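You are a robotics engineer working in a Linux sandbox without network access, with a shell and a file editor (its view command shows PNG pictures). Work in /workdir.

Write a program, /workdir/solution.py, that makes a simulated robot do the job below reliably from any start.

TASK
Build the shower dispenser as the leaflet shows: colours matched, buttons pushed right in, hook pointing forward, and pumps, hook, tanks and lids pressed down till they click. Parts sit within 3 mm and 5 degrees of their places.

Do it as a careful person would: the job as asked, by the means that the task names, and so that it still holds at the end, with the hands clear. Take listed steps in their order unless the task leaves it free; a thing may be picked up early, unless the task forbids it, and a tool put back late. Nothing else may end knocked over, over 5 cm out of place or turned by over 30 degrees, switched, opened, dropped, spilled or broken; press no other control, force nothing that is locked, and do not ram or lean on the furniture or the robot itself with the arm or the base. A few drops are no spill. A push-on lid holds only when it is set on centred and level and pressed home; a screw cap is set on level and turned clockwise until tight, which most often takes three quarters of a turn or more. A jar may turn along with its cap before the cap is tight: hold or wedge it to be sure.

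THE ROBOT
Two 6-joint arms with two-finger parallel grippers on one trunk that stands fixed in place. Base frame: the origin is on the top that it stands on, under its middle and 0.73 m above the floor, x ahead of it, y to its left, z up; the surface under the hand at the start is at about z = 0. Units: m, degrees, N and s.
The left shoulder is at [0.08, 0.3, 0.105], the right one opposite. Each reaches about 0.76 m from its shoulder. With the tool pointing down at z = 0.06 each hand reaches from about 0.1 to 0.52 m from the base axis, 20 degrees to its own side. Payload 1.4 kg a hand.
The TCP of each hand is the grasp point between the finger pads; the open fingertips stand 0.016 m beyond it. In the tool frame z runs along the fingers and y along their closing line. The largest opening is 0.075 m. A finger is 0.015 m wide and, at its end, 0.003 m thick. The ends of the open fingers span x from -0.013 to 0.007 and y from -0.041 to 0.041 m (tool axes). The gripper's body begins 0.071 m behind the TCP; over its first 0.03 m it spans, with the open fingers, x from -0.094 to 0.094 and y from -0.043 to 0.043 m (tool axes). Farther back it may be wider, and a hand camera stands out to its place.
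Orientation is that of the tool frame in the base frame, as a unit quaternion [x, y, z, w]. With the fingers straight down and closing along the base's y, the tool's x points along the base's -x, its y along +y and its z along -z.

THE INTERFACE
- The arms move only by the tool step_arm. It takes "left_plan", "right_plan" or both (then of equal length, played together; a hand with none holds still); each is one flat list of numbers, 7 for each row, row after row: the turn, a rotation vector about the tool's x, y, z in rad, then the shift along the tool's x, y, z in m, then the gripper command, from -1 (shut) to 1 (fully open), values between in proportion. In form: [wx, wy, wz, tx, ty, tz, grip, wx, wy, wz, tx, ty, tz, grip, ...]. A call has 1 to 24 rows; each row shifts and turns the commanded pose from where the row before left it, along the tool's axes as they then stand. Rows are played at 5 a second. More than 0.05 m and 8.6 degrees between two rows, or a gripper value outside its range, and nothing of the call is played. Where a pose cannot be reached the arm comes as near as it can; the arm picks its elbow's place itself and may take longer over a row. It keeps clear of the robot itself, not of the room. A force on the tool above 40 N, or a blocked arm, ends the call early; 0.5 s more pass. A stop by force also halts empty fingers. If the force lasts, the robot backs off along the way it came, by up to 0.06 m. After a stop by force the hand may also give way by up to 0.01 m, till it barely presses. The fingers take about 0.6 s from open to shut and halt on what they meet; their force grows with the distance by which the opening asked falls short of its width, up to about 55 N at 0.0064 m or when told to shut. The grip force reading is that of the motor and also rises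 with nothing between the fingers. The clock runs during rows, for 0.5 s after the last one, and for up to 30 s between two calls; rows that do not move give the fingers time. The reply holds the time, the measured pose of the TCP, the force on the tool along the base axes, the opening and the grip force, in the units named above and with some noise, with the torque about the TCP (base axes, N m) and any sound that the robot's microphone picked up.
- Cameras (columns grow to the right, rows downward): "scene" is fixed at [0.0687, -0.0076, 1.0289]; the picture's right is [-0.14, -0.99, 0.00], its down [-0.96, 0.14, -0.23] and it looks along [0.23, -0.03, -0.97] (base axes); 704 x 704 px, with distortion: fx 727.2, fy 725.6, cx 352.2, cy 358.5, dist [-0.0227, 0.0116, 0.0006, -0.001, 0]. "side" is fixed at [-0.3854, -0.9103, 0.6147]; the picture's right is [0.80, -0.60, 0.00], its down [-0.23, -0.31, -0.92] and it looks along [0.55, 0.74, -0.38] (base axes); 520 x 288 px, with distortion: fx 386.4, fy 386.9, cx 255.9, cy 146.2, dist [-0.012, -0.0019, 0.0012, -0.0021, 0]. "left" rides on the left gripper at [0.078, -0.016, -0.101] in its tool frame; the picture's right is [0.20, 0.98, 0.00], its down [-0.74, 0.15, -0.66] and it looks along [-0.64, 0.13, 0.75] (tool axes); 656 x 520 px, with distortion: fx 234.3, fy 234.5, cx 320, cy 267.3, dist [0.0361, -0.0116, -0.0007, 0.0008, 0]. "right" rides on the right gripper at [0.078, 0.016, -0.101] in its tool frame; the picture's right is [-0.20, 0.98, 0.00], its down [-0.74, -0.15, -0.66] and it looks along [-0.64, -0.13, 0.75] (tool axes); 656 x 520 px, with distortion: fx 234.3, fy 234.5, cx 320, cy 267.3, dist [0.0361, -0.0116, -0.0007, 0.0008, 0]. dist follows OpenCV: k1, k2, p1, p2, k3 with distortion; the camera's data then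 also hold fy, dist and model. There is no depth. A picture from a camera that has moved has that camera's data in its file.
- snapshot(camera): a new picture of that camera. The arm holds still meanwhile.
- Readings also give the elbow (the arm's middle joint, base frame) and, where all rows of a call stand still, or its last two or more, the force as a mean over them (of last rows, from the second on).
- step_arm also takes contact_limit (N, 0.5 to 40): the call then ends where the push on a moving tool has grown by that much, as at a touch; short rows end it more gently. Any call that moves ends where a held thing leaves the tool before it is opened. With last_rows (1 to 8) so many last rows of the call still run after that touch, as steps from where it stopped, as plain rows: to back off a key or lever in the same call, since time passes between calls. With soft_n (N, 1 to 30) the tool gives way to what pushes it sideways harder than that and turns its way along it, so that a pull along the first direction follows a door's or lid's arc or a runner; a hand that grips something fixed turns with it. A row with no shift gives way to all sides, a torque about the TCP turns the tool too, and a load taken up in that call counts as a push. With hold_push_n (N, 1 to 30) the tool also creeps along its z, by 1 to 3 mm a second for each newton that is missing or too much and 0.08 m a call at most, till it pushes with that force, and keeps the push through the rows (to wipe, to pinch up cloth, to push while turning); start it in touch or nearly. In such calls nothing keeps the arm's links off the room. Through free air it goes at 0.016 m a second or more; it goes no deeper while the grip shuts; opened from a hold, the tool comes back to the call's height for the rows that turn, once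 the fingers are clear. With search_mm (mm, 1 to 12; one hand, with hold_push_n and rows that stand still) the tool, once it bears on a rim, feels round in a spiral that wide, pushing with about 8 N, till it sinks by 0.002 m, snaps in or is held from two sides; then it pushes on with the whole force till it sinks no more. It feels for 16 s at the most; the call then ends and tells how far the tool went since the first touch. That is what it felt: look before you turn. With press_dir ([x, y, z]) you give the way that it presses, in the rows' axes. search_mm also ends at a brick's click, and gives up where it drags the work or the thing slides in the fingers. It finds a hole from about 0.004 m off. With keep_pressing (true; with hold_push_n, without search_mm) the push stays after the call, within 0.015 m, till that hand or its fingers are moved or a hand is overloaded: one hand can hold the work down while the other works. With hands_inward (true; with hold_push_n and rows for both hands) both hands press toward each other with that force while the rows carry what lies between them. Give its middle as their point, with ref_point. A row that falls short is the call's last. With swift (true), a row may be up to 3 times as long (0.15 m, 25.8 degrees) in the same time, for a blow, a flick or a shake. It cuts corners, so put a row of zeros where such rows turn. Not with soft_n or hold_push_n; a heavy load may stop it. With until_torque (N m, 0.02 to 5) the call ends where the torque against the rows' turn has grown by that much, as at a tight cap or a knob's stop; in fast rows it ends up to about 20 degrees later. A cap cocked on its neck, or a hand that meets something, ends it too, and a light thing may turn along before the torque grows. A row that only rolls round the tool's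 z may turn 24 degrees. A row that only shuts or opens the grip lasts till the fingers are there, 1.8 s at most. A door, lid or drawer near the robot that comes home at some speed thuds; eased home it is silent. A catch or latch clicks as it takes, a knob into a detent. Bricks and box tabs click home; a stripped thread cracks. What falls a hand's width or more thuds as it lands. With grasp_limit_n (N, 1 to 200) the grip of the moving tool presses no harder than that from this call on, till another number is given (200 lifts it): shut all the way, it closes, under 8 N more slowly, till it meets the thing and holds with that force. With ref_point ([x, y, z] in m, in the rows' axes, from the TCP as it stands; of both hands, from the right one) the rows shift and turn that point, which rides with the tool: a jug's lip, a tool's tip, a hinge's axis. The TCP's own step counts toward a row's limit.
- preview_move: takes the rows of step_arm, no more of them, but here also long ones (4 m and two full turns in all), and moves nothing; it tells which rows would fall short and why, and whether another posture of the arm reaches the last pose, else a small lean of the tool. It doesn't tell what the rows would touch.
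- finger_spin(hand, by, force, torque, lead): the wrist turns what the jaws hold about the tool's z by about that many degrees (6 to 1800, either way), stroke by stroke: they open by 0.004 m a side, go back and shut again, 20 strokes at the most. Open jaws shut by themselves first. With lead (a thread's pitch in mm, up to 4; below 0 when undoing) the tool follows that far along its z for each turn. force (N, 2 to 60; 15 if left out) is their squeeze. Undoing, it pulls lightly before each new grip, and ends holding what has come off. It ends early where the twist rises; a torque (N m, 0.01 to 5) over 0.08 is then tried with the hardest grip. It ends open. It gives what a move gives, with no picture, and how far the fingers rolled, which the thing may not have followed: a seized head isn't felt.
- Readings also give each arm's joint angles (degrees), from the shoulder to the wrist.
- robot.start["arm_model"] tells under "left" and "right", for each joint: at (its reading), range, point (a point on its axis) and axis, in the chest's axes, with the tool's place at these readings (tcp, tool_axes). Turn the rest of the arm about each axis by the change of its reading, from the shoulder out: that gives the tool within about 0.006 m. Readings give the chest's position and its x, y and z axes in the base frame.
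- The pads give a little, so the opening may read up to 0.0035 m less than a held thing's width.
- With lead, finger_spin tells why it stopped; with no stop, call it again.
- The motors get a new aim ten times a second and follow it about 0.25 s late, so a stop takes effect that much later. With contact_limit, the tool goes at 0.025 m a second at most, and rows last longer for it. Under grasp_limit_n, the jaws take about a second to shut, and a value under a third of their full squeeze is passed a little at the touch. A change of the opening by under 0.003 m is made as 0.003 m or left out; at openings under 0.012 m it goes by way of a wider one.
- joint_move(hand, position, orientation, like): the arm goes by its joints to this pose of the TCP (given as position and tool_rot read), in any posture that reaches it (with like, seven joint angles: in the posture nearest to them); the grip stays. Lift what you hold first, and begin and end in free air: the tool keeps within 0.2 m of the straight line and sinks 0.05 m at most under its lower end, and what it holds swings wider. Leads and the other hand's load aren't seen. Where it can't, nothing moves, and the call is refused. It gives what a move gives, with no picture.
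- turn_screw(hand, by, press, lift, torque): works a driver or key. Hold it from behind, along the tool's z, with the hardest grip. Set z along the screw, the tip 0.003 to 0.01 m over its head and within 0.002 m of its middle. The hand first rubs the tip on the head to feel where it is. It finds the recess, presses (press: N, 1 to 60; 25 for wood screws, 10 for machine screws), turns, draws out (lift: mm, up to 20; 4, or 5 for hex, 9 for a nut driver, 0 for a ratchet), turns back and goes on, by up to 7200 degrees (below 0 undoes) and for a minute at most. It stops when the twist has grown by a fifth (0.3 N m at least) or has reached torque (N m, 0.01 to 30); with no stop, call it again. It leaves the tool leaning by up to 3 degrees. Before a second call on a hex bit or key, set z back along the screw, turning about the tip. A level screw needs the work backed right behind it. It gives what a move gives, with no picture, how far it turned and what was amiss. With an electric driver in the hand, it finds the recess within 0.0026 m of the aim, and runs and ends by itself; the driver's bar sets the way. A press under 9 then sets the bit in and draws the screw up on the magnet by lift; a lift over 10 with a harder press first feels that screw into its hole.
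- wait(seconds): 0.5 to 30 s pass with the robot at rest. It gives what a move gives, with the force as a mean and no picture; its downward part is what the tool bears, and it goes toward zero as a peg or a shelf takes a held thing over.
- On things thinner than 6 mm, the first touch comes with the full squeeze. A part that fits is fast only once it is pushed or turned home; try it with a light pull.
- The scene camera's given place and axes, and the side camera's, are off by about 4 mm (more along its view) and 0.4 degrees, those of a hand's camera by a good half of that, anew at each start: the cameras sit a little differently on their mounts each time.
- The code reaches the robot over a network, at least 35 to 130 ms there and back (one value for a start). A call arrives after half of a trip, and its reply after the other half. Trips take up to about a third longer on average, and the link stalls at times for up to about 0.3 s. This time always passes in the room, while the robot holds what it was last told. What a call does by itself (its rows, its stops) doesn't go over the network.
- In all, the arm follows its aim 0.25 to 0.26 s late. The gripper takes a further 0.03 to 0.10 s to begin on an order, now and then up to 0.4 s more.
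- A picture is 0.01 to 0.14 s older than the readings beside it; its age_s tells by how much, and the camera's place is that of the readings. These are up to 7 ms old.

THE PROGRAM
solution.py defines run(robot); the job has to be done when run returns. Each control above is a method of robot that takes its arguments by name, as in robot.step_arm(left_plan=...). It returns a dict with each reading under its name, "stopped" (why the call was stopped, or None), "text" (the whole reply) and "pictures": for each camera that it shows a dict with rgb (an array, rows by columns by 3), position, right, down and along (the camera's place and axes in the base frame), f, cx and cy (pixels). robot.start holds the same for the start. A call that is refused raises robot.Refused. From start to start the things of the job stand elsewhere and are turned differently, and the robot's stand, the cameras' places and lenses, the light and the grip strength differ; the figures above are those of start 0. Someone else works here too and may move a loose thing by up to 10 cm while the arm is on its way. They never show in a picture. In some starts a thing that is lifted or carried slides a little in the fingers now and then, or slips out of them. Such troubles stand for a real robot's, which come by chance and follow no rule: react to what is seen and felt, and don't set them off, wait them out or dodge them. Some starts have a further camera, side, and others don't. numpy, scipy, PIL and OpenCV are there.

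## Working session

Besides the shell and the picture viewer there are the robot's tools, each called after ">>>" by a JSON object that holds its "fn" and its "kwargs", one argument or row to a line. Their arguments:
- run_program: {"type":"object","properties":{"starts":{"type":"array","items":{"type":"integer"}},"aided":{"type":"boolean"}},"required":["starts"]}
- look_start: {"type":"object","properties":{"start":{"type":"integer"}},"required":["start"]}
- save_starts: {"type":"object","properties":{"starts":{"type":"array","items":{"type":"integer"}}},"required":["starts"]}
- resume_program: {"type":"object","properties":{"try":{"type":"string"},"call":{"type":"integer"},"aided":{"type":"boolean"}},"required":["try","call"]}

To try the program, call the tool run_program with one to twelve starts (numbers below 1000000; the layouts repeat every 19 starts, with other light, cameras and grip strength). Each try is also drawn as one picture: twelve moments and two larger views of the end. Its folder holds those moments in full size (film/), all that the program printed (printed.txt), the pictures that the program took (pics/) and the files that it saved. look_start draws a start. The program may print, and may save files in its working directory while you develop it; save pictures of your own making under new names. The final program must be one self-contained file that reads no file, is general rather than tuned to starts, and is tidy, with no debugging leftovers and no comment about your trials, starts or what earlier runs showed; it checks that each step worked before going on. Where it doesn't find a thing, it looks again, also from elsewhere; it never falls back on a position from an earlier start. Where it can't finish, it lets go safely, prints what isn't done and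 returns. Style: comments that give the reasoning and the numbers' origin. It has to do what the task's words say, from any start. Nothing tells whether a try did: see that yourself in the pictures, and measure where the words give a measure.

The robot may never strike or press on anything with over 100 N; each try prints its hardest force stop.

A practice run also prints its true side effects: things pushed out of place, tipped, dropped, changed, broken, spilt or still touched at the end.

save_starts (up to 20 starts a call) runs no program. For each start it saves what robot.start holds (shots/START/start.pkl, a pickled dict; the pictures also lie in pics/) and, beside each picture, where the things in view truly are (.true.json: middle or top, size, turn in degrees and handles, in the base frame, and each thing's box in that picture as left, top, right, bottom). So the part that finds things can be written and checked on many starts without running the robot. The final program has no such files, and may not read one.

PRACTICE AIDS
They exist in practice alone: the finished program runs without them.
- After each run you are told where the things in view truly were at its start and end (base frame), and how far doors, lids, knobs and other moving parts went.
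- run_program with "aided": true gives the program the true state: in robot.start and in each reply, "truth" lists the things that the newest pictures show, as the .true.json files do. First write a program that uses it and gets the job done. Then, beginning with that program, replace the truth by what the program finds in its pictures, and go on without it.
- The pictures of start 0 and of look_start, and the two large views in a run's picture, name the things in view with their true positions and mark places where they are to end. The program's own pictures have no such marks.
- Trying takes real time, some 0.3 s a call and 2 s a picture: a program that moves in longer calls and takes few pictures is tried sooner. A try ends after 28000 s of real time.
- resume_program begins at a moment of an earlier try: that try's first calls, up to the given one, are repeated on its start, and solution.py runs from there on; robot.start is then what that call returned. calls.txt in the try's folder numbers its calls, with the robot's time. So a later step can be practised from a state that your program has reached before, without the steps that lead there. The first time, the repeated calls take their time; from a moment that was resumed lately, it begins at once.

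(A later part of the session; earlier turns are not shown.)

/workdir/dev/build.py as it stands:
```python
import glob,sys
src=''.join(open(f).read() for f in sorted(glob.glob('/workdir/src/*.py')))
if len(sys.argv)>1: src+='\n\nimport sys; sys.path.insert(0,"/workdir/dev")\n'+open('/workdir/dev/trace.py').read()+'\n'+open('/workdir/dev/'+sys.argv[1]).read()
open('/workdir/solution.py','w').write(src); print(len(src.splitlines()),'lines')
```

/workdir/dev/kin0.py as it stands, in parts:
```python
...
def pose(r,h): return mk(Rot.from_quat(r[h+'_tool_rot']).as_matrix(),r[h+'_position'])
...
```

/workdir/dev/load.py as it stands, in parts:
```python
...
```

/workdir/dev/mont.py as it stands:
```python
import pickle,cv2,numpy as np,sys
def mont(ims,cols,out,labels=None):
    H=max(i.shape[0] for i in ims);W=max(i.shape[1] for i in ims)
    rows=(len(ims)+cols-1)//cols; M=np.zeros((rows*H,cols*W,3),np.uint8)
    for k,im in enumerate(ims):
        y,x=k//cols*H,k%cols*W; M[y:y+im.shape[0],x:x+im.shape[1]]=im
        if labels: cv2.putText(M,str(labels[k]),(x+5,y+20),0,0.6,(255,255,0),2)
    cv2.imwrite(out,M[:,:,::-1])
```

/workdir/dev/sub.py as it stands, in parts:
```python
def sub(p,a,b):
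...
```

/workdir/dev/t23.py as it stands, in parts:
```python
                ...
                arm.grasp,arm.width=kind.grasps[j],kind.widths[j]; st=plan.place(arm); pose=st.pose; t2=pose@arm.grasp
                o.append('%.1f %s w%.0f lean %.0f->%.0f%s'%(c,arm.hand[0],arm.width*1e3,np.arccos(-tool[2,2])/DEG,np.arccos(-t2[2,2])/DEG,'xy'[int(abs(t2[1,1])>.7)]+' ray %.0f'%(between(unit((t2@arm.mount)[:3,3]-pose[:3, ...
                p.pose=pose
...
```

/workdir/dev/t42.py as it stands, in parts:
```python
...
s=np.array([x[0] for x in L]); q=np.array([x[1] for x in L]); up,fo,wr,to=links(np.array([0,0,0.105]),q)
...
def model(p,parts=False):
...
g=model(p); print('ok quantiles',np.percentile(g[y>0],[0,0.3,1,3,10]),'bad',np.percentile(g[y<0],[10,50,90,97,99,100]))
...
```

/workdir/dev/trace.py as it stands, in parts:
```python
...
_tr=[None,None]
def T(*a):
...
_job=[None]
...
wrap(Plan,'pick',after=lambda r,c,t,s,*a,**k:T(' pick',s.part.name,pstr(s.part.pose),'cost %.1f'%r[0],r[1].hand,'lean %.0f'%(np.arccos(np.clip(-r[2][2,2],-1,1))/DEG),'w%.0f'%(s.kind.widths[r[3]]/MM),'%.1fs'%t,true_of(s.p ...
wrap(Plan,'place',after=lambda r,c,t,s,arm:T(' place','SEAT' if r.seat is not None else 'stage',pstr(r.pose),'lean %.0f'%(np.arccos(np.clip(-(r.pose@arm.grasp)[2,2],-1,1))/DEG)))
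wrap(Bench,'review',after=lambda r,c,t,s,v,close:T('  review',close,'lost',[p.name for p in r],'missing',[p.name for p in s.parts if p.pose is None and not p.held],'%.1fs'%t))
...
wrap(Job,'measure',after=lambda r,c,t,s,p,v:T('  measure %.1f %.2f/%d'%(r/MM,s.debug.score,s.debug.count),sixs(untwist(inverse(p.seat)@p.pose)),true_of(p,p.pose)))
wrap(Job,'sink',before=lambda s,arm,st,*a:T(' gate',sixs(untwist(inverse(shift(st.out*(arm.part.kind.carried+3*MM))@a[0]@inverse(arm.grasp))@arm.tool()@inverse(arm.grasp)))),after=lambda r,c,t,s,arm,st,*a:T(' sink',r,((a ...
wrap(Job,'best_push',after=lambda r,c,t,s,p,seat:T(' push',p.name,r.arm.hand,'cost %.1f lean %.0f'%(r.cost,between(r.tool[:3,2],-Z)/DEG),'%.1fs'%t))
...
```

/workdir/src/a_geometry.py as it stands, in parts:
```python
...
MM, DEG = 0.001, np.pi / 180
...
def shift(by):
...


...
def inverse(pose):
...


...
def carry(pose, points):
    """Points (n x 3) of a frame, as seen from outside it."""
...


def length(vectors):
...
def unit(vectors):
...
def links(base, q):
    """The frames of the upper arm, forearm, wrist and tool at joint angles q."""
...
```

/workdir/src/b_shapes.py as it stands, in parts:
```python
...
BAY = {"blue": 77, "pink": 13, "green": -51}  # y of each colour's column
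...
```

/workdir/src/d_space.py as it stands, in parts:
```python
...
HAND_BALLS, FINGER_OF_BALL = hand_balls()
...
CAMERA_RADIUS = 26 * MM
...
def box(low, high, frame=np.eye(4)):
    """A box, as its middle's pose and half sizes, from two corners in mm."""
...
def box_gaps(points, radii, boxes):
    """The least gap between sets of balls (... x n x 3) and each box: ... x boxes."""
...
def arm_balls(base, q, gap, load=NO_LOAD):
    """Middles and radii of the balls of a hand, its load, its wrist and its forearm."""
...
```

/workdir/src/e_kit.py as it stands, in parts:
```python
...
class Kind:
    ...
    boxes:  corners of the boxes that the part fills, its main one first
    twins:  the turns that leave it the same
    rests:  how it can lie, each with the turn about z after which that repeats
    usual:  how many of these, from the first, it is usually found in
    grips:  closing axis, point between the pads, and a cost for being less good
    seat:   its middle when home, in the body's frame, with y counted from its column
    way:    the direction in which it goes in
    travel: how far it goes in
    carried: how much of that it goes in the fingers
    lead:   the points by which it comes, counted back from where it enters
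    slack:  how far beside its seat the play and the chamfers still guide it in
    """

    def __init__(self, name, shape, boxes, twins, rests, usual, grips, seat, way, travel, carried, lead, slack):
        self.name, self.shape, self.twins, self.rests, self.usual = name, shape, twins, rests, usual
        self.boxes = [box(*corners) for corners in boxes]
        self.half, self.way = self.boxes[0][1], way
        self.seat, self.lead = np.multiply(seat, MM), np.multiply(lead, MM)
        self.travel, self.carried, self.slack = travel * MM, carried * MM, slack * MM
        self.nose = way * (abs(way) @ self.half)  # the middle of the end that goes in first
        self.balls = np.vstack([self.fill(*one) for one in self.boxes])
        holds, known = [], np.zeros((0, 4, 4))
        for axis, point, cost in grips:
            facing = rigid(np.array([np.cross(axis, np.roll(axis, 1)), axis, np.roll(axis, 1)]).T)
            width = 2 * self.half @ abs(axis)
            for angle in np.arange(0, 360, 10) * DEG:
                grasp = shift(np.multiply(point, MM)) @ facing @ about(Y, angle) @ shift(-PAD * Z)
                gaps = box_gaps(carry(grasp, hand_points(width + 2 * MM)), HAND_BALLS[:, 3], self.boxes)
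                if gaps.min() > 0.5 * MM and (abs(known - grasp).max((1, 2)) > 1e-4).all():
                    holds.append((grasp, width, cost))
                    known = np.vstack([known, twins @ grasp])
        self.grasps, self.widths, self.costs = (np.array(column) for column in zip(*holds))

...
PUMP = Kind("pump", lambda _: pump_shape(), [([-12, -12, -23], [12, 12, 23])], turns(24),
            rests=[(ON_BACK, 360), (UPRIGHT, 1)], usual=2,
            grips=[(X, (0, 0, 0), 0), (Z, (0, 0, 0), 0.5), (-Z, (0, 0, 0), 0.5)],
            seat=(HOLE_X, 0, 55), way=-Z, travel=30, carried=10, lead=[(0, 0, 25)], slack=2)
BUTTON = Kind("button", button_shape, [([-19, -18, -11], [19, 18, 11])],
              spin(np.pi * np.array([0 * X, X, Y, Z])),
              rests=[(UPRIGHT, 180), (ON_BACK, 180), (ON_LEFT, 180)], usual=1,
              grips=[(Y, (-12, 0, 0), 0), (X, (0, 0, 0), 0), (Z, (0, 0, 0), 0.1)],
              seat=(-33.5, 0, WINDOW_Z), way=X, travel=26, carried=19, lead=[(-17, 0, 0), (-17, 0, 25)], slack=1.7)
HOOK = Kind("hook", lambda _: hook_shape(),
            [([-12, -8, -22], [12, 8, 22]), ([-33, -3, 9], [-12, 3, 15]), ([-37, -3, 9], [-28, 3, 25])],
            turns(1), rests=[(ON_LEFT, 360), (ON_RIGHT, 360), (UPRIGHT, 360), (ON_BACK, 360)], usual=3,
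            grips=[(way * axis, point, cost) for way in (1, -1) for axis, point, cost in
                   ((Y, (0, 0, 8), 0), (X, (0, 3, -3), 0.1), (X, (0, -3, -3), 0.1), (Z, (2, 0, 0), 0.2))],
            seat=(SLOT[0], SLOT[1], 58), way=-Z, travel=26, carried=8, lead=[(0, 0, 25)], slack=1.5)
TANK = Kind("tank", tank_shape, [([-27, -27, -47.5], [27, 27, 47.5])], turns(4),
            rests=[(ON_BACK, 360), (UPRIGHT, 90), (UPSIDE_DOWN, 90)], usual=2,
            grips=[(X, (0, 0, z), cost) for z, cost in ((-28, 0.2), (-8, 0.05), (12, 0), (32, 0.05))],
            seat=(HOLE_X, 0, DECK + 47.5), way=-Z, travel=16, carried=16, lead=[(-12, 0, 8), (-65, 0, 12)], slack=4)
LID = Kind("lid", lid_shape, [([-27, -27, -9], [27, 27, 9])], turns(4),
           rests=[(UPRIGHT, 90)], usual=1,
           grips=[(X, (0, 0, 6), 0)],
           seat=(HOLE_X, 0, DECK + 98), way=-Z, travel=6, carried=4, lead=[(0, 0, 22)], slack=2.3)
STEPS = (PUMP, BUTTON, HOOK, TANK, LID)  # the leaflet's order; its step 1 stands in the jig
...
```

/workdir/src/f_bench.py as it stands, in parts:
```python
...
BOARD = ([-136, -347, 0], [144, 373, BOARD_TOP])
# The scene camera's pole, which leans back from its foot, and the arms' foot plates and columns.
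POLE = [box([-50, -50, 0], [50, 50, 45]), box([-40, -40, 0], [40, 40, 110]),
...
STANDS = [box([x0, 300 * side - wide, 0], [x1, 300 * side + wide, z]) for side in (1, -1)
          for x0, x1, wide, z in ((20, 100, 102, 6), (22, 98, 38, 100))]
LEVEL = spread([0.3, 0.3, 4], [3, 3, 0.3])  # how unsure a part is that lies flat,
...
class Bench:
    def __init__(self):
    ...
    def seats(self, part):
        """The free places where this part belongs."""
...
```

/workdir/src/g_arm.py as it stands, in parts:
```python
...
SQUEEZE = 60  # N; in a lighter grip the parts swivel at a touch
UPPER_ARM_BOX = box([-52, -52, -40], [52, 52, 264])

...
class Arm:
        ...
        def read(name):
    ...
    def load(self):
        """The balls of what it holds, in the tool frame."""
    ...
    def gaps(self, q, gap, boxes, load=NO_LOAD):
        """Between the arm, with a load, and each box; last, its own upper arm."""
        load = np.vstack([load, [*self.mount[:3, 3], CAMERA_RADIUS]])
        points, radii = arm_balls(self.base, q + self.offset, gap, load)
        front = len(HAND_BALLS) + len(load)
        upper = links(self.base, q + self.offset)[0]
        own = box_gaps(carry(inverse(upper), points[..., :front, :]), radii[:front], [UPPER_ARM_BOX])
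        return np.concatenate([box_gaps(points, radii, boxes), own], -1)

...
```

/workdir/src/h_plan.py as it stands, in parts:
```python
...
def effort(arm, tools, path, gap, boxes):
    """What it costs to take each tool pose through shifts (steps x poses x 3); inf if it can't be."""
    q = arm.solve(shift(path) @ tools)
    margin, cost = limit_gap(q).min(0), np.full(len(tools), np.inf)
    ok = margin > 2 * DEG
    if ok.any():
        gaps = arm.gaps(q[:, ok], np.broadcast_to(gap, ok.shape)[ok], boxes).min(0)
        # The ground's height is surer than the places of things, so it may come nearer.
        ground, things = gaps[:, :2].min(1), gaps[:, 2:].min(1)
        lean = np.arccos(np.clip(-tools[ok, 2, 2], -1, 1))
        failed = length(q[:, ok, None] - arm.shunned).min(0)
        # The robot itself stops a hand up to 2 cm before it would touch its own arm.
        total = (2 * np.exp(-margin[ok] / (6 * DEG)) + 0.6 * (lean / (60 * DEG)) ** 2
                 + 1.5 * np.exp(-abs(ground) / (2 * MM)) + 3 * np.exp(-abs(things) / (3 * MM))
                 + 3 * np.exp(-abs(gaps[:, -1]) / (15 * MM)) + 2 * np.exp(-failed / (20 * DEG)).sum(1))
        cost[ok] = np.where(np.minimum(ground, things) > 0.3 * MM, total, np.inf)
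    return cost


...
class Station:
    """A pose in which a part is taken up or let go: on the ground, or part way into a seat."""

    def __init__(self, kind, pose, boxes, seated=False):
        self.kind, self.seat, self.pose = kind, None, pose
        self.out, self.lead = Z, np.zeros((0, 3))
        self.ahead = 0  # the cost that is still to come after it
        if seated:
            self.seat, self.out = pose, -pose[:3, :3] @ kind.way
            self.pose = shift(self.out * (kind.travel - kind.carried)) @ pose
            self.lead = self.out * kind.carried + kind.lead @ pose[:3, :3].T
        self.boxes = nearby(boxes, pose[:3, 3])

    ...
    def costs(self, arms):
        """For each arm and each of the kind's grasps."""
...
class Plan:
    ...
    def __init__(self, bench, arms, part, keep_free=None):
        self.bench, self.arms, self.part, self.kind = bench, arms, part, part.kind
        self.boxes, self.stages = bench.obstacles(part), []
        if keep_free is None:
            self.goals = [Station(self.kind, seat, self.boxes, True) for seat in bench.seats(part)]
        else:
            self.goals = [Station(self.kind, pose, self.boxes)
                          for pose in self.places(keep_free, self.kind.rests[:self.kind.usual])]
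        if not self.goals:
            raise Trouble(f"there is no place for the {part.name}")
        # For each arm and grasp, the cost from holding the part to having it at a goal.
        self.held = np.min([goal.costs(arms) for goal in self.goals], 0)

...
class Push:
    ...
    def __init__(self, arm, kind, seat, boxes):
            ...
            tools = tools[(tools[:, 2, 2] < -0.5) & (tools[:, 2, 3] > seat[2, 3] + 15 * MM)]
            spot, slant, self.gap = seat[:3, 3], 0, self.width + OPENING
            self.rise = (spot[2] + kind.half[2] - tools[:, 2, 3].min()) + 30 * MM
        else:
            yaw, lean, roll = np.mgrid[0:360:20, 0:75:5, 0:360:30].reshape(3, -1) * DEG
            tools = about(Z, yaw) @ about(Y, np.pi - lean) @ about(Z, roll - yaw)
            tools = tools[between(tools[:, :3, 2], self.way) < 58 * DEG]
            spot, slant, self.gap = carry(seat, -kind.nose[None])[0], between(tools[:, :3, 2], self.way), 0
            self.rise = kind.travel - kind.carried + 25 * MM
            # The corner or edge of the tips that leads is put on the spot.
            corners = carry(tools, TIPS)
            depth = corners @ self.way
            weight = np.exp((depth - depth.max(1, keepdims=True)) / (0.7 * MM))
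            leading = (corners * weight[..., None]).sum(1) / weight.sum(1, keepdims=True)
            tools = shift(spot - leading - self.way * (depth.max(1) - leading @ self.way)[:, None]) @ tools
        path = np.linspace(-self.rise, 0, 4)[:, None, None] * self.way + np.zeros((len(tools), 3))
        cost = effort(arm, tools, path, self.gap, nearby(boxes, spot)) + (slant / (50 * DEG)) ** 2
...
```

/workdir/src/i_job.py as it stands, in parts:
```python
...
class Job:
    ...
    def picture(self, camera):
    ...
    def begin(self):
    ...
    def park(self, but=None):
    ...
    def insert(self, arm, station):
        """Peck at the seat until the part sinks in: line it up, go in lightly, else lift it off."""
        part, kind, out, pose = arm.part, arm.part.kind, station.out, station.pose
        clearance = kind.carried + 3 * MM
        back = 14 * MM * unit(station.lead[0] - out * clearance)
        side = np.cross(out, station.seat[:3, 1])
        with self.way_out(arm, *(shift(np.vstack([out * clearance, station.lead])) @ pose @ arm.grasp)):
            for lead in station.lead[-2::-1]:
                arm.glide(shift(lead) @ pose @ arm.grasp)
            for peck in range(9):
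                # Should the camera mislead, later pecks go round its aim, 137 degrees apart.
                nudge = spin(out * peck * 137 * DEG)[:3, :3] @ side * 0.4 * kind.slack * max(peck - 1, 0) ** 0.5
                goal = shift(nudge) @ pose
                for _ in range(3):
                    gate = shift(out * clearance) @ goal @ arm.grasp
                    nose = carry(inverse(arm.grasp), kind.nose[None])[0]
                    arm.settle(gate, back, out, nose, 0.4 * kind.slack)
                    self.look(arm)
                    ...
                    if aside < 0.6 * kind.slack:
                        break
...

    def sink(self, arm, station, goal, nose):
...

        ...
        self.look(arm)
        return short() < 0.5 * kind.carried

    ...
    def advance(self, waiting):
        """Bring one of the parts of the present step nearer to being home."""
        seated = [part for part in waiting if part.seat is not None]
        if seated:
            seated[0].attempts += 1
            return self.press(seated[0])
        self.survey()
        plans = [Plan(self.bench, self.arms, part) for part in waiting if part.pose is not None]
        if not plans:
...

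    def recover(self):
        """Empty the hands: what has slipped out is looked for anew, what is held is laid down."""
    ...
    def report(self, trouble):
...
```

```bash
cd /workdir/dev && cat > t43.py <<'EOF'
src=open('t42.py').read().split("def loss")[0]; exec(src)
p=pickle.load(open('collp.pkl','rb')); g=model(p); G=model(p,True)
for i in np.flatnonzero((y<0)&(g>14))[:30]: print(s[i],np.round(q[i]/DEG).astype(int),'%.0f'%g[i],G[i].argmin(),np.round(to[i,:3,3]/MM+[60,300*s[i],0]).astype(int))
print()
for i in np.flatnonzero((y>0)&(g<-10))[:14]: print(s[i],np.round(q[i]/DEG).astype(int),'%.0f'%g[i],G[i].argmin(),np.round(to[i,:3,3]/MM+[60,300*s[i],0]).astype(int))
EOF
python3 t43.py
```

```text
-1 [-27 -43 164  13  25 -14] 19 6 [ 214 -466   43]
-1 [ 36 -71 166  19  -2   7] 18 6 [ 234 -161   94]
-1 [ 47  22 124  85 -10 -68] 19 0 [ 138 -233   40]
-1 [-63 -25 143  60  -2  29] 16 10 [ 141 -396   41]
-1 [-95  -4 141  63 -37  76] 40 9 [ 182 -454   63]
1 [-101   -5  130   54  -59   -5] 37 6 [162  84 113]
1 [-88   8 134  74 -18 -52] 22 3 [ 83 211  31]
-1 [ 81   9 124  80  14 -19] 17 6 [ 131 -194   71]
-1 [-83  12 125  78 -15  18] 42 7 [ 131 -411   59]
-1 [-82 -31 146  55  -9  39] 14 10 [ 133 -427   44]
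-1 [ 98   5 128  63  34  13] 24 6 [ 120 -128   47]
-1 [-32   8 129  81   5 -78] 30 1 [ 129 -409   46]
-1 [ 77 -36 150  45  53  47] 32 6 [ 206 -174   76]
-1 [ 46   5 129  82 -16 -84] 18 0 [ 135 -215   45]
1 [-80  11 134  77 -25  35] 15 10 [169 230  64]
1 [-93  14 124  80 -10  55] 42 10 [118 169  53]
-1 [-65   7 125  77   3  40] 38 7 [ 131 -406   53]
-1 [-113   -3  144   58  -43   19] 32 10 [ 132 -446   54]
-1 [ 79 -42 157  24  22  14] 19 6 [ 150 -102   51]
-1 [ 96  14 120  84  48  15] 14 6 [ 160 -138  106]
-1 [104 -18 161  44  59 -39] 16 5 [ 192 -179   67]
1 [-101    7  117   77  -46    0] 33 6 [143 102 119]
-1 [ 98   4 126  69  28 -23] 39 6 [ 130 -130   69]
-1 [-122    6  144   61  -51   30] 34 10 [ 127 -463   66]
-1 [-108    8  136   75  -38   35] 25 10 [ 145 -434   80]
-1 [ 94   9 133  77  15 -62] 24 3 [ 133 -191   50]
-1 [-90   3 126  77 -13  28] 37 7 [ 117 -423   70]
-1 [ 78  15 133  82  30 -35] 15 3 [ 180 -237   80]
-1 [100  -4 129  64  46 -16] 33 6 [ 155 -113  105]
-1 [-65 -11 133  70  -1  30] 33 10 [ 136 -401   60]

-1 [-37   3 139  68 -30  -5] -11 6 [ 174 -284   45]
1 [-33 -14 139  85 -66 -68] -21 6 [209 366 124]
1 [ 11 -22 131  80  -1  13] -10 6 [149 331  95]
1 [ 96 -11 141  79  50  10] -13 6 [175 382 112]
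-1 [ 63 -23 148  86  58  94] -15 5 [ 188 -309   83]
-1 [-12 -36 137  77  -1   6] -11 6 [ 143 -309   90]
-1 [-69  -1 143  80 -54  -9] -11 6 [ 204 -312  110]
-1 [ 87 -38 149  63  66  24] -39 6 [ 210 -225  120]
-1 [ 81 -36 144  64  62  22] -35 6 [ 213 -224  129]
-1 [ 28 -41 143  73  40 -13] -12 6 [ 179 -366  113]
1 [-51   1 146  68 -40  16] -10 6 [189 327  63]
1 [-49 -11 134  81 -54 -31] -23 6 [214 308 124]
1 [-36  -9 137  76 -64 -10] -15 6 [233 355 139]
1 [-11 -34 133  74 -12  10] -11 6 [173 320 106]
```

```bash
cd /workdir/dev && cat > t44.py <<'EOF'
from load import *
from scipy.optimize import minimize
ok,bad=pickle.load(open('coll.pkl','rb')); L=ok+bad; y=np.r_[np.ones(len(ok)),-np.ones(len(bad))]
s=np.array([x[0] for x in L]); q=np.array([x[1] for x in L]); base=np.array([0,0,0.105]); up,fo,wr,to=links(base,q)
W,R=arm_balls(base,q,np.full(len(q),0.045)); n=len(HAND_BALLS)
cam=carry(to,(np.c_[np.full(len(s),78),-16*s,np.full(len(s),-101)]*MM)[:,None])
W=np.concatenate([W[:,:n],cam],1); R=np.r_[R[:n],CAMERA_RADIUS]; U=carry(inverse(up),W)
def model(p,parts=False):
    a,b,c,x0,x1,w,bx,by,h,fp,cp=p; r=R+np.r_[FINGER_OF_BALL!=0,0]*fp*MM; r[-1]+=cp*MM
    G=np.c_[box_gaps(U,r,[box([-a,-a,-b],[a,a,c]),box([x0,-w,0],[x1,w,264])]),box_gaps(W,r,[box([-bx,-by,0],[bx,by,h])])]/MM
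    return G if parts else -2*np.log(np.exp(-np.clip(G.astype(float),-100,200)/2).sum(1))
for free in (0,1):
    p0=np.array([42,40,40,-35,35,35,45,100,50,0,0.]); mask=np.r_[np.ones(9),free,free]
    def loss(p): p=p*mask; m=y*model(p)/3; return (np.where(y>0,1,2)*np.log1p(np.log1p(np.exp(np.clip(-m,-50,50))))).sum()+((p-p0)**2).sum()/400
    r=minimize(loss,p0,method='L-BFGS-B',options=dict(maxiter=40,eps=0.2)); p=r.x*mask; print(p.round(),r.fun)
    g=model(p); print('ok quantiles',np.percentile(g[y>0],[0,0.3,1,3,10]),'bad',np.percentile(g[y<0],[10,50,90,97,99,100]),np.bincount(model(p,True)[y<0].argmin(1)))
EOF
time python3 t44.py
```

```text
[ 48.  31. -14. -35.  32.  22.  45. 115.  55.   0.   0.] 1635.212061873978
ok quantiles [-29.57 -22.84 -15.62 -10.13  -2.2 ] bad [-13.18  -2.2    6.63  14.17  24.45  44.26] [502 194  95]
[ 24.  21.  33. -35.  11.  17.  21.  97.  40.  31.  13.] 1290.4359369613608
ok quantiles [-33.4  -16.1  -11.19  -6.22  -0.16] bad [-11.2   -3.54   5.08  14.87  25.54  52.69] [635  45 111]
real	0m22.879s
user	0m45.007s
sys	0m0.079s
```

```bash
cd /workdir/dev && python3 - <<'EOF'
from sub import sub
sub('g_arm.py','UPPER_ARM_BOX = box([-52, -52, -40], [52, 52, 264])','UPPER_ARM_BOXES = [box([-46, -46, -30], [46, 46, 0]), box([-34, -28, 0], [34, 28, 264])]')
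sub('g_arm.py','''[UPPER_ARM_BOX])
        return np.concatenate([box_gaps(points, radii, boxes), own], -1)''','''UPPER_ARM_BOXES)
        return np.concatenate([box_gaps(points, radii, boxes), own.min(-1, keepdims=True)], -1)''')
sub('f_bench.py','''# The scene camera's pole, which leans back from its foot, and the arms' foot plates and columns.''','''# The scene camera's pole, which leans back from its foot, and the arms' feet and columns.''')
sub('f_bench.py','((20, 100, 102, 6), (22, 98, 38, 100))','((18, 102, 112, 52), (22, 98, 38, 100))')
sub('h_plan.py','''        # The robot itself stops a hand up to 2 cm before it would touch its own arm.
''','''        # The robot itself may stop a hand 1.5 cm before it would touch its own arm.
''')
sub('h_plan.py','3 * np.exp(-abs(gaps[:, -1]) / (15 * MM))','3 * np.exp(-abs(gaps[:, -1]) / (12 * MM))')
# entries
sub('e_kit.py','''    carried: how much of that it goes in the fingers
    lead:   the points by which it comes, counted back from where it enters
''','''    entries: the ways to put it in, the best first: how much of its travel it goes in
            the fingers, and the points by which it comes, counted back from the mouth
''')
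sub('e_kit.py','travel, carried, lead, slack):','travel, entries, slack):')
sub('e_kit.py','''        self.seat, self.lead = np.multiply(seat, MM), np.multiply(lead, MM)
        self.travel, self.carried, self.slack = travel * MM, carried * MM, slack * MM
''','''        self.seat, self.travel, self.slack = np.multiply(seat, MM), travel * MM, slack * MM
        self.entries = [(depth * MM, np.multiply(lead, MM)) for depth, lead in entries]
''')
sub('e_kit.py','carried=10, lead=[(0, 0, 25)], slack=2)','entries=[(10, [(0, 0, 25)])], slack=2)')
sub('e_kit.py','''travel=26, carried=19, lead=[(-17, 0, 0), (-17, 0, 25)], slack=1.7)''','''travel=26, slack=1.7,
              entries=[(depth, [(-back, 0, 0), (-back, 0, 25)]) for depth, back in ((19, 17), (15, 10), (12, 9))])''')
sub('e_kit.py','grips=[(Y, (-12, 0, 0), 0),','grips=[(Y, (-12, 0, 0), 0), (Y, (-14, 0, 5), 0.6),')
sub('e_kit.py','carried=8, lead=[(0, 0, 25)], slack=1.5)','entries=[(8, [(0, 0, 25)])], slack=1.5)')
sub('e_kit.py','travel=16, carried=16, lead=[(-12, 0, 8), (-65, 0, 12)], slack=4)','travel=16, slack=4,\n            entries=[(16, [(-12, 0, 8), (-65, 0, 12)])])')
sub('e_kit.py','carried=4, lead=[(0, 0, 22)], slack=2.3)','entries=[(4, [(0, 0, 22)])], slack=2.3)')
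sub('h_plan.py','''    def __init__(self, kind, pose, boxes, seated=False):''','''    def __init__(self, kind, pose, boxes, entry=None):''')
sub('h_plan.py','''        if seated:
            self.seat, self.out = pose, -pose[:3, :3] @ kind.way
            self.pose = shift(self.out * (kind.travel - kind.carried)) @ pose
            self.lead = self.out * kind.carried + kind.lead @ pose[:3, :3].T
''','''        if entry is not None:
            self.seat, self.out, self.ahead = pose, -pose[:3, :3] @ kind.way, 2 * entry
            self.depth, lead = kind.entries[entry]
            self.pose = shift(self.out * (kind.travel - self.depth)) @ pose
            self.lead = self.out * self.depth + lead @ pose[:3, :3].T
''')
sub('h_plan.py','''[Station(self.kind, seat, self.boxes, True) for seat in bench.seats(part)]''','''[Station(self.kind, seat, self.boxes, entry) for seat in bench.seats(part)
                          for entry in range(len(self.kind.entries))]''')
sub('h_plan.py','np.min([goal.costs(arms) for goal in self.goals], 0)','np.min([goal.costs(arms) + goal.ahead for goal in self.goals], 0)')
sub('h_plan.py','self.rise = kind.travel - kind.carried + 25 * MM','self.rise = kind.travel - kind.entries[-1][0] + 25 * MM')
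sub('i_job.py','''        clearance = kind.carried + 3 * MM
        back = 14 * MM * unit(station.lead[0] - out * clearance)
''','''        clearance = station.depth + 3 * MM
        back = station.lead[0] - out * clearance
        back *= min(1, 14 * MM / length(back))
''')
sub('i_job.py','0.5 * kind.carried','0.5 * station.depth')
sub('/workdir/dev/trace.py','arm.part.kind.carried','st.depth')
sub('/workdir/dev/trace.py',"'SEAT' if r.seat is not None","'SEAT%.0f'%(r.depth/MM) if r.seat is not None")
sub('/workdir/dev/t23.py',"+' ray %.0f'%","+' d%.0f'%(st.depth/MM)+' ray %.0f'%")
EOF
grep -n "carried" ../src/*.py; python3 t23.py ../runs/006_start6 ../runs/015_start16 ../runs/015_start11 ../runs/015_start18 2>&1 | cut -c1-200
```

```text
{'pump': 42, 'button': 108, 'hook': 214, 'tank': 127, 'lid': 36}
../runs/006_start6 [0.27 0.06]
  pump          3.8 l w24 lean 20->20 stage(0.17 0.01 up[-1  0  0]) | 1.7 r w24 lean 50->40y d10 ray 8    press 1.5/15 1.7/10 1.2s
  pump          3.6 l w24 lean 10->10 stage(0.17 0.01 up[-1  0  0]) | 1.7 l w24 lean 50->40y d10 ray 8    press 1.0/10 2.6/15 1.3s
  pump          3.5 r w24 lean 0->0 stage(0.17 0.01 up[-1  0  0]) | 1.7 l w24 lean 50->40y d10 ray 8    press 0.7/10 3.9/20 1.2s
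  pink button   4.2 l w38 lean 0->0 stage(0.17 0.10 up[0 0 1]) | 1.9 r w36 lean 40->40y d19 ray 16    press 2.2/45 1.6/45 1.3s
  blue button   5.5 r w36 lean 20->20 stage(0.17 0.12 up[0 0 1]) | 2.1 l w36 lean 40->40y d19 ray 16    press 2.3/35 1.6/55 1.3s
  green button  7.7 r w36 lean 40->40 stage(0.17 0.10 up[0 0 1]) | 4.8 l w36 lean 20->20y d19 ray 100    press 2.2/50 2.1/45 2.3s
  hook          0.7 l w16 lean 30->30y d8 ray 8    press 2.0/10 1.3/10 0.1s
  pink tank     1.9 l w54 lean 40->50y d16 ray 20    press 1.3/20 3.6/20 0.0s
  blue tank     2.1 l w54 lean 30->60x d16 ray 24    press 1.4/20 8.9/30 0.0s
  green tank    3.4 r w54 lean 50->40 stage(0.37 -0.11 up[0 0 1]) | 0.9 r w54 lean 30->30x d16 ray 55    press 1.8/20 2.1/20 0.9s
  pink lid      1.5 r w54 lean 40->40y d4 ray 8    press 1.4/20 3.4/25 0.1s
  blue lid      1.7 l w54 lean 30->30x d4 ray 8    press 1.4/20 10.1/40 0.1s
  green lid     2.0 r w54 lean 30->30x d4 ray 63    press 2.0/20 2.3/20 0.1s
../runs/015_start16 [ 0.32 -0.19]
  pump          4.2 r w24 lean 0->0 stage(0.22 -0.15 up[-1  0  0]) | 2.0 l w24 lean 50->40y d10 ray 8    press 10.2/25 0.8/10 1.2s
  pump          3.8 r w24 lean 0->0 stage(0.22 -0.15 up[-1  0  0]) | 1.7 r w24 lean 50->40y d10 ray 8    press 3.9/20 1.1/10 1.1s
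  pump          2.3 r w24 lean 40->50x d10 ray 16    press 28.8/55 0.8/10 0.1s
  pink button   2.1 l w36 lean 40->40y d19 ray 16    press 1.4/60 1.5/50 0.1s
  blue button   1.9 r w36 lean 44->50y d19 ray 7    press 1.2/55 1.3/60 0.1s
  green button  10.2 r w36 lean 10->10y d12 ray 42    press 1.8/55 2.8/50 1.1s
  hook          4.0 r w24 lean 40->50 stage(0.23 -0.49 up[0 0 1]) | 1.1 r w16 lean 10->10y d8 ray 44    press 50.3/55 0.7/10 1.6s
  pink tank     3.0 l w54 lean 20->20 stage(0.26 0.03 up[-1  0  0]) | 1.3 r w54 lean 40->50x d16 ray 13    press 46.6/50 1.3/20 0.8s
  blue tank     3.3 r w54 lean 22->20 stage(0.23 -0.49 up[-1  0  0]) | 1.5 r w54 lean 50->40x d16 ray 63    press 19.3/40 1.7/20 0.9s
  green tank    NOWAY    press inf/60 4.3/20 0.9s
  pink lid      2.0 r w54 lean 8->30y d4 ray 63    press 18.2/55 1.4/20 0.1s
  blue lid      1.4 r w54 lean 30->30x d4 ray 8    press 10.4/30 1.6/20 0.1s
  green lid     2.8 r w54 lean 20->20y d4 ray 54    press 34.9/55 1.4/20 0.2s
../runs/015_start11 [0.27 0.06]
  pump          3.6 r w24 lean 10->10 stage(0.17 0.01 up[-1  0  0]) | 1.7 r w24 lean 50->40y d10 ray 8    press 1.5/15 1.7/10 1.2s
  pump          3.6 l w24 lean 10->10 stage(0.17 0.01 up[-1  0  0]) | 1.7 r w24 lean 50->40y d10 ray 8    press 0.7/10 3.9/20 1.2s
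  pump          missing    press 1.0/10 2.6/15 0.1s
  pink button   1.9 r w36 lean 40->40y d19 ray 16    press 2.2/45 1.6/45 0.1s
  blue button   4.1 r w38 lean 0->0 stage(0.17 0.01 up[0 0 1]) | 2.0 r w36 lean 40->40y d19 ray 16    press 2.3/35 1.6/55 1.2s
  green button  9.1 l w38 lean 10->10 stage(0.17 0.01 up[0 0 1]) | 5.7 r w36 lean 10->10y d19 ray 111    press 2.2/50 2.1/45 2.1s
  hook          0.7 l w16 lean 30->30y d8 ray 8    press 2.0/10 1.3/10 0.1s
  pink tank     1.2 l w54 lean 40->50y d16 ray 15    press 1.3/20 3.6/20 0.0s
  blue tank     2.6 r w54 lean 10->10 stage(0.19 -0.13 up[-1  0  0]) | 1.0 l w54 lean 40->50x d16 ray 13    press 1.4/20 8.9/30 0.9s
  green tank    4.0 l w54 lean 20->20 stage(0.19 -0.13 up[-1  0  0]) | 2.1 r w54 lean 30->60x d16 ray 82    press 1.8/20 2.1/20 0.9s
  pink lid      2.2 r w54 lean 36->30x d4 ray 63    press 1.4/20 3.4/25 0.1s
  blue lid      1.6 l w54 lean 30->30x d4 ray 8    press 1.4/20 10.1/40 0.1s
  green lid     2.0 r w54 lean 30->30x d4 ray 63    press 2.0/20 2.3/20 0.1s
../runs/015_start18 [0.27 0.06]
  pump          1.9 r w24 lean 29->50y d10 ray 16    press 1.5/15 1.7/10 0.2s
  pump          4.8 l w46 lean 15->15 stage(0.17 0.01 up[-1  0  0]) | 1.7 l w24 lean 50->40y d10 ray 8    press 1.0/10 2.6/15 1.1s
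  pump          5.6 l w24 lean 18->10 stage(0.17 0.01 up[-1  0  0]) | 1.7 l w24 lean 50->40y d10 ray 8    press 0.7/10 3.9/20 1.1s
  pink button   3.3 r w36 lean 30->30y d19 ray 25    press 2.2/45 1.6/45 1.2s
  blue button   2.2 l w36 lean 40->40y d19 ray 16    press 2.3/35 1.6/55 0.1s
  green button  6.0 l w36 lean 20->20y d19 ray 100    press 2.2/50 2.1/45 1.3s
  hook          4.8 l w24 lean 50->40 stage(0.31 -0.19 up[0 0 1]) | 2.0 r w16 lean 10->10y d8 ray 44    press 2.0/10 1.3/10 2.0s
  pink tank     2.9 l w54 lean 10->10 stage(0.37 0.10 up[-1  0  0]) | 1.0 r w54 lean 50->40y d16 ray 8    press 1.3/20 3.6/20 1.0s
  blue tank     2.2 l w54 lean 20->70x d16 ray 29    press 1.4/20 8.9/30 0.0s
  green tank    3.9 l w54 lean 30->30 stage(0.37 -0.10 up[-1  0  0]) | 1.9 r w54 lean 40->50x d16 ray 73    press 1.8/20 2.1/20 1.1s
  pink lid      1.5 r w54 lean 40->40y d4 ray 8    press 1.4/20 3.4/25 0.1s
  blue lid      1.6 l w54 lean 30->30x d4 ray 8    press 1.4/20 10.1/40 0.1s
  green lid     2.1 r w54 lean 30->30x d4 ray 63    press 2.0/20 2.3/20 0.1s
```

```bash
cd /workdir/dev && cat > x8.py <<'EOF'
class Cap(BaseException): pass
def doit(job,parts,cap,count=None):
    bad=0
    while (waiting:=[p for p in parts if not p.home]) and (count is None or len(parts)-len(waiting)<count):
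        if job.robot.time>cap: raise Cap()
        try: job.recover(); job.advance(waiting)
        except Trouble as t:
            bad+=1; job.report(t)
            if bad>2: return
def run(robot):
    R=Rec(robot); _tr[:]=[open('trace.txt','w'),R]; job=_job[0]=Job(R); s=int(os.getcwd().split('start')[-1])%19
    of=lambda kind,colour=None:[p for p in job.bench.parts if p.kind is kind and colour in (None,p.colour)]
    try:
        job.begin()
        if s==0: doit(job,of(BUTTON),450)
        elif s==16: doit(job,of(BUTTON,'green'),400); doit(job,of(HOOK),450)
        elif s==2: doit(job,of(HOOK),300); doit(job,of(BUTTON),450)
        else:
            doit(job,of(PUMP),300,1); y=(inverse(job.bench.body)@[p for p in of(PUMP) if p.home][0].seat)[1,3]
            c=min(BAY,key=lambda c:abs(BAY[c]*MM-y)); doit(job,of(TANK,c),500); doit(job,of(LID,c),600)
        job.park(); job.picture('scene'); T('DONE')
    except BaseException: T(traceback.format_exc()); print('failed')
EOF
python3 build.py x8.py
```

```text
1982 lines
```

>>> {"fn": "run_program", "kwargs": {
  "starts": [19,21,22,35],
  "aided": true
}}

```text
start 19: the program ran to its end; ended at 448 s after 185 calls; force stops 0; side effects: none; picture: runs/016_start19/film.png
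truly, at the start (base frame, m): blue push button middle [0.257, -0.278, 0.023], turned 70.0 degrees; pink push button middle [0.255, 0.2, 0.023], turned 135.0 degrees; green push button middle [0.196, 0.261, 0.023], turned 82.0 degrees; pump unit middle [0.488, 0.269, 0.012], turned 53.0 degrees; blue shampoo tank middle [0.366, -0.174, 0.039], turned 85.0 degrees; blue tank lid middle [0.31, 0.34, 0.021], turned -80.0 degrees; pump unit middle [0.336, 0.217, 0.024], turned 64.0 degrees; pink conditioner tank middle [0.412, 0.305, 0.06], turned -90.0 degrees; pink tank lid middle [0.448, -0.261, 0.021], turned -148.0 degrees; pump unit middle [0.356, -0.303, 0.024], turned 158.0 degrees; green body wash tank middle [0.408, 0.168, 0.039], turned 168.0 degrees; green tank lid middle [0.322, -0.25, 0.021], turned -90.0 degrees; flannel hook middle [0.242, -0.149, 0.02], turned -110.0 degrees; small yellow t-shirt middle [0.407, 0.529, 0.028], its own corners (two of the hem, then the upper outer ends) [[0.344, 0.547, 0.002], [0.373, 0.46, 0.002], [0.403, 0.433, 0.001], [0.363, 0.611, 0.001]], the middle of its top edge [0.507, 0.508, 0.002], 20% lying open; brown work board middle [0.322, 0.025, 0.01], turned -90.0 degrees; dispenser body middle [0.318, 0.012, 0.057], turned -90.0 degrees
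truly, at the end (base frame, m): blue push button middle [0.321, 0.039, 0.037], turned 134.0 degrees; pink push button middle [0.293, 0.005, 0.023], turned 26.0 degrees; green push button middle [0.276, -0.041, 0.023], turned 90.0 degrees; pump unit middle [0.488, 0.269, 0.012], turned 53.0 degrees; blue shampoo tank middle [0.366, -0.174, 0.039], turned 62.0 degrees; blue tank lid middle [0.311, 0.34, 0.021], turned -80.0 degrees; pump unit middle [0.336, 0.217, 0.024], turned 153.0 degrees; pink conditioner tank middle [0.413, 0.305, 0.06], turned -90.0 degrees; pink tank lid middle [0.448, -0.261, 0.021], turned -148.0 degrees; pump unit middle [0.357, -0.302, 0.024], turned 67.0 degrees; green body wash tank middle [0.409, 0.168, 0.039], turned 157.0 degrees; green tank lid middle [0.322, -0.25, 0.021], turned -90.0 degrees; flannel hook middle [0.242, -0.149, 0.02], turned -108.0 degrees
Setback: the blue button is not in its seat.
Setback: the green button is not in its seat.
Setback: there is no way to take the green button.

start 21: the program ran to its end; ended at 347 s after 145 calls; force stops 0; side effects: none; picture: runs/016_start21/film.png
truly, at the start (base frame, m): blue push button middle [0.274, -0.345, 0.019], turned 6.0 degrees; pink push button middle [0.234, 0.187, 0.023], turned -90.0 degrees; green push button middle [0.237, 0.285, 0.023], turned -90.0 degrees; pump unit middle [0.293, 0.221, 0.024], turned -171.0 degrees; blue shampoo tank middle [0.432, -0.167, 0.039], turned -2.0 degrees; blue tank lid middle [0.322, 0.33, 0.021], turned -90.0 degrees; pump unit middle [0.333, 0.265, 0.024], turned -88.0 degrees; pink conditioner tank middle [0.448, 0.263, 0.039], turned -11.0 degrees; pink tank lid middle [0.412, -0.275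, 0.021], turned -90.0 degrees; pump unit middle [0.426, -0.351, 0.017], turned -142.0 degrees; green body wash tank middle [0.412, 0.158, 0.039], turned -44.0 degrees; green tank lid middle [0.325, -0.235, 0.021], turned 149.0 degrees; flannel hook middle [0.254, -0.186, 0.02], turned -158.0 degrees; small yellow t-shirt middle [0.407, 0.529, 0.028], its own corners (two of the hem, then the upper outer ends) [[0.344, 0.547, 0.002], [0.373, 0.46, 0.002], [0.403, 0.433, 0.001], [0.363, 0.611, 0.001]], the middle of its top edge [0.507, 0.508, 0.002], 20% lying open; brown work board middle [0.322, 0.025, 0.01], turned -90.0 degrees; dispenser body middle [0.318, 0.012, 0.057], turned -90.0 degrees
truly, at the end (base frame, m): blue push button middle [0.281, 0.089, 0.037], turned 90.0 degrees; pink push button middle [0.235, 0.187, 0.023], turned -90.0 degrees; green push button middle [0.238, 0.285, 0.023], turned -90.0 degrees; pump unit middle [0.294, 0.221, 0.024], turned -171.0 degrees; blue shampoo tank middle [0.433, -0.167, 0.039], turned -1.0 degrees; blue tank lid middle [0.323, 0.33, 0.021], turned -90.0 degrees; pump unit middle [0.334, 0.265, 0.024], turned -88.0 degrees; pink conditioner tank middle [0.449, 0.263, 0.039], turned -11.0 degrees; pink tank lid middle [0.413, -0.275, 0.021], turned -90.0 degrees; pump unit middle [0.426, -0.351, 0.017], turned -143.0 degrees; green body wash tank middle [0.413, 0.158, 0.039], turned -43.0 degrees; green tank lid middle [0.326, -0.235, 0.021], turned 149.0 degrees; flannel hook middle [0.311, -0.085, 0.063], turned -89.0 degrees
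truly, parts that move: teal gift box inner wall turns from 90 (shut) to 0 (open) degrees: -0 at the start, -0 to -0 on the way, -0 at the end
Setback: the hook is not in its seat.
Setback: missing.
Setback: missing.
Setback: the blue button did not go home.
Setback: the blue button did not go home.
Setback: the blue button did not go home.

start 22: the program ran to its end; ended at 397 s after 166 calls; force stops 0; side effects: none; picture: runs/016_start22/film.png
truly, at the start (base frame, m): blue push button middle [0.226, -0.241, 0.023], turned -123.0 degrees; pink push button middle [0.277, 0.244, 0.023], turned 51.0 degrees; green push button middle [0.198, 0.365, 0.023], turned -33.0 degrees; pump unit middle [0.45, 0.158, 0.024], turned 148.0 degrees; blue shampoo tank middle [0.412, -0.125, 0.06], turned -90.0 degrees; blue tank lid middle [0.305, 0.404, 0.021], turned 13.0 degrees; pump unit middle [0.477, 0.294, 0.017], turned 23.0 degrees; pink conditioner tank middle [0.445, 0.368, 0.039], turned 40.0 degrees; pink tank lid middle [0.451, -0.293, 0.018], turned 179.0 degrees; pump unit middle [0.347, -0.276, 0.024], turned 133.0 degrees; green body wash tank middle [0.369, 0.285, 0.039], turned 175.0 degrees; green tank lid middle [0.335, -0.153, 0.021], turned -134.0 degrees; flannel hook middle [0.235, -0.136, 0.02], turned 91.0 degrees; dispenser body middle [0.318, 0.062, 0.057], turned -90.0 degrees; brown work board middle [0.322, 0.075, 0.01], turned -90.0 degrees; small yellow t-shirt middle [0.407, 0.579, 0.028], its own corners (two of the hem, then the upper outer ends) [[0.344, 0.597, 0.002], [0.373, 0.51, 0.002], [0.403, 0.483, 0.001], [0.363, 0.661, 0.001]], the middle of its top edge [0.507, 0.558, 0.002], 20% lying open
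truly, at the end (base frame, m): blue push button middle [0.226, -0.241, 0.023], turned -123.0 degrees; pink push button middle [0.277, 0.244, 0.023], turned 51.0 degrees; green push button middle [0.198, 0.365, 0.023], turned -33.0 degrees; pump unit middle [0.45, 0.158, 0.024], turned 148.0 degrees; blue shampoo tank middle [0.325, 0.139, 0.11], turned 180.0 degrees; blue tank lid middle [0.325, 0.139, 0.16], turned 0.0 degrees; pump unit middle [0.478, 0.294, 0.017], turned 20.0 degrees; pink conditioner tank middle [0.445, 0.368, 0.039], turned 42.0 degrees; pink tank lid middle [0.451, -0.293, 0.018], turned -180.0 degrees; pump unit middle [0.325, 0.139, 0.055], turned -160.0 degrees; green body wash tank middle [0.369, 0.285, 0.039], turned 173.0 degrees; green tank lid middle [0.335, -0.153, 0.021], turned -134.0 degrees; flannel hook middle [0.235, -0.136, 0.02], turned 91.0 degrees

start 35: the program ran to its end; ended at 325 s after 130 calls; force stops 0; side effects: none; picture: runs/016_start35/film.png
truly, at the start (base frame, m): blue push button middle [0.187, -0.495, 0.023], turned 79.0 degrees; pink push button middle [0.251, -0.036, 0.023], turned -161.0 degrees; green push button middle [0.237, 0.085, 0.023], turned -90.0 degrees; pump unit middle [0.404, -0.242, 0.024], turned 64.0 degrees; blue shampoo tank middle [0.45, -0.429, 0.039], turned 1.0 degrees; blue tank lid middle [0.295, 0.146, 0.021], turned 174.0 degrees; pump unit middle [0.409, -0.176, 0.024], turned 106.0 degrees; pink conditioner tank middle [0.356, 0.051, 0.039], turned -73.0 degrees; pink tank lid middle [0.436, -0.503, 0.021], turned -81.0 degrees; pump unit middle [0.324, -0.509, 0.024], turned 154.0 degrees; green body wash tank middle [0.445, -0.057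, 0.04], turned -157.0 degrees; green tank lid middle [0.322, -0.45, 0.021], turned -90.0 degrees; flannel hook middle [0.256, -0.385, 0.02], turned -147.0 degrees; small yellow t-shirt middle [0.407, 0.329, 0.028], its own corners (two of the hem, then the upper outer ends) [[0.344, 0.347, 0.002], [0.373, 0.26, 0.002], [0.403, 0.233, 0.001], [0.363, 0.411, 0.001]], the middle of its top edge [0.507, 0.308, 0.002], 20% lying open; dispenser body middle [0.318, -0.188, 0.057], turned -90.0 degrees; brown work board middle [0.322, -0.175, 0.01], turned -90.0 degrees
truly, at the end (base frame, m): blue push button middle [0.189, -0.496, 0.023], turned 80.0 degrees; pink push button middle [0.251, -0.036, 0.023], turned -161.0 degrees; green push button middle [0.261, -0.239, 0.03], turned -90.0 degrees; pump unit middle [0.405, -0.243, 0.024], turned -26.0 degrees; blue shampoo tank middle [0.45, -0.429, 0.039], turned 1.0 degrees; blue tank lid middle [0.295, 0.146, 0.021], turned 174.0 degrees; pump unit middle [0.41, -0.176, 0.024], turned 15.0 degrees; pink conditioner tank middle [0.356, 0.051, 0.039], turned -73.0 degrees; pink tank lid middle [0.436, -0.503, 0.021], turned -81.0 degrees; pump unit middle [0.323, -0.51, 0.024], turned -116.0 degrees; green body wash tank middle [0.445, -0.057, 0.039], turned -158.0 degrees; green tank lid middle [0.322, -0.45, 0.021], turned -90.0 degrees; flannel hook middle [0.306, -0.286, 0.066], turned -91.0 degrees
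Setback: the left arm was stopped (out of reach).
Setback: the green button is not in its seat.
Setback: missing.
Setback: the hook is not in its seat.
Setback: missing.
Setback: missing.
```

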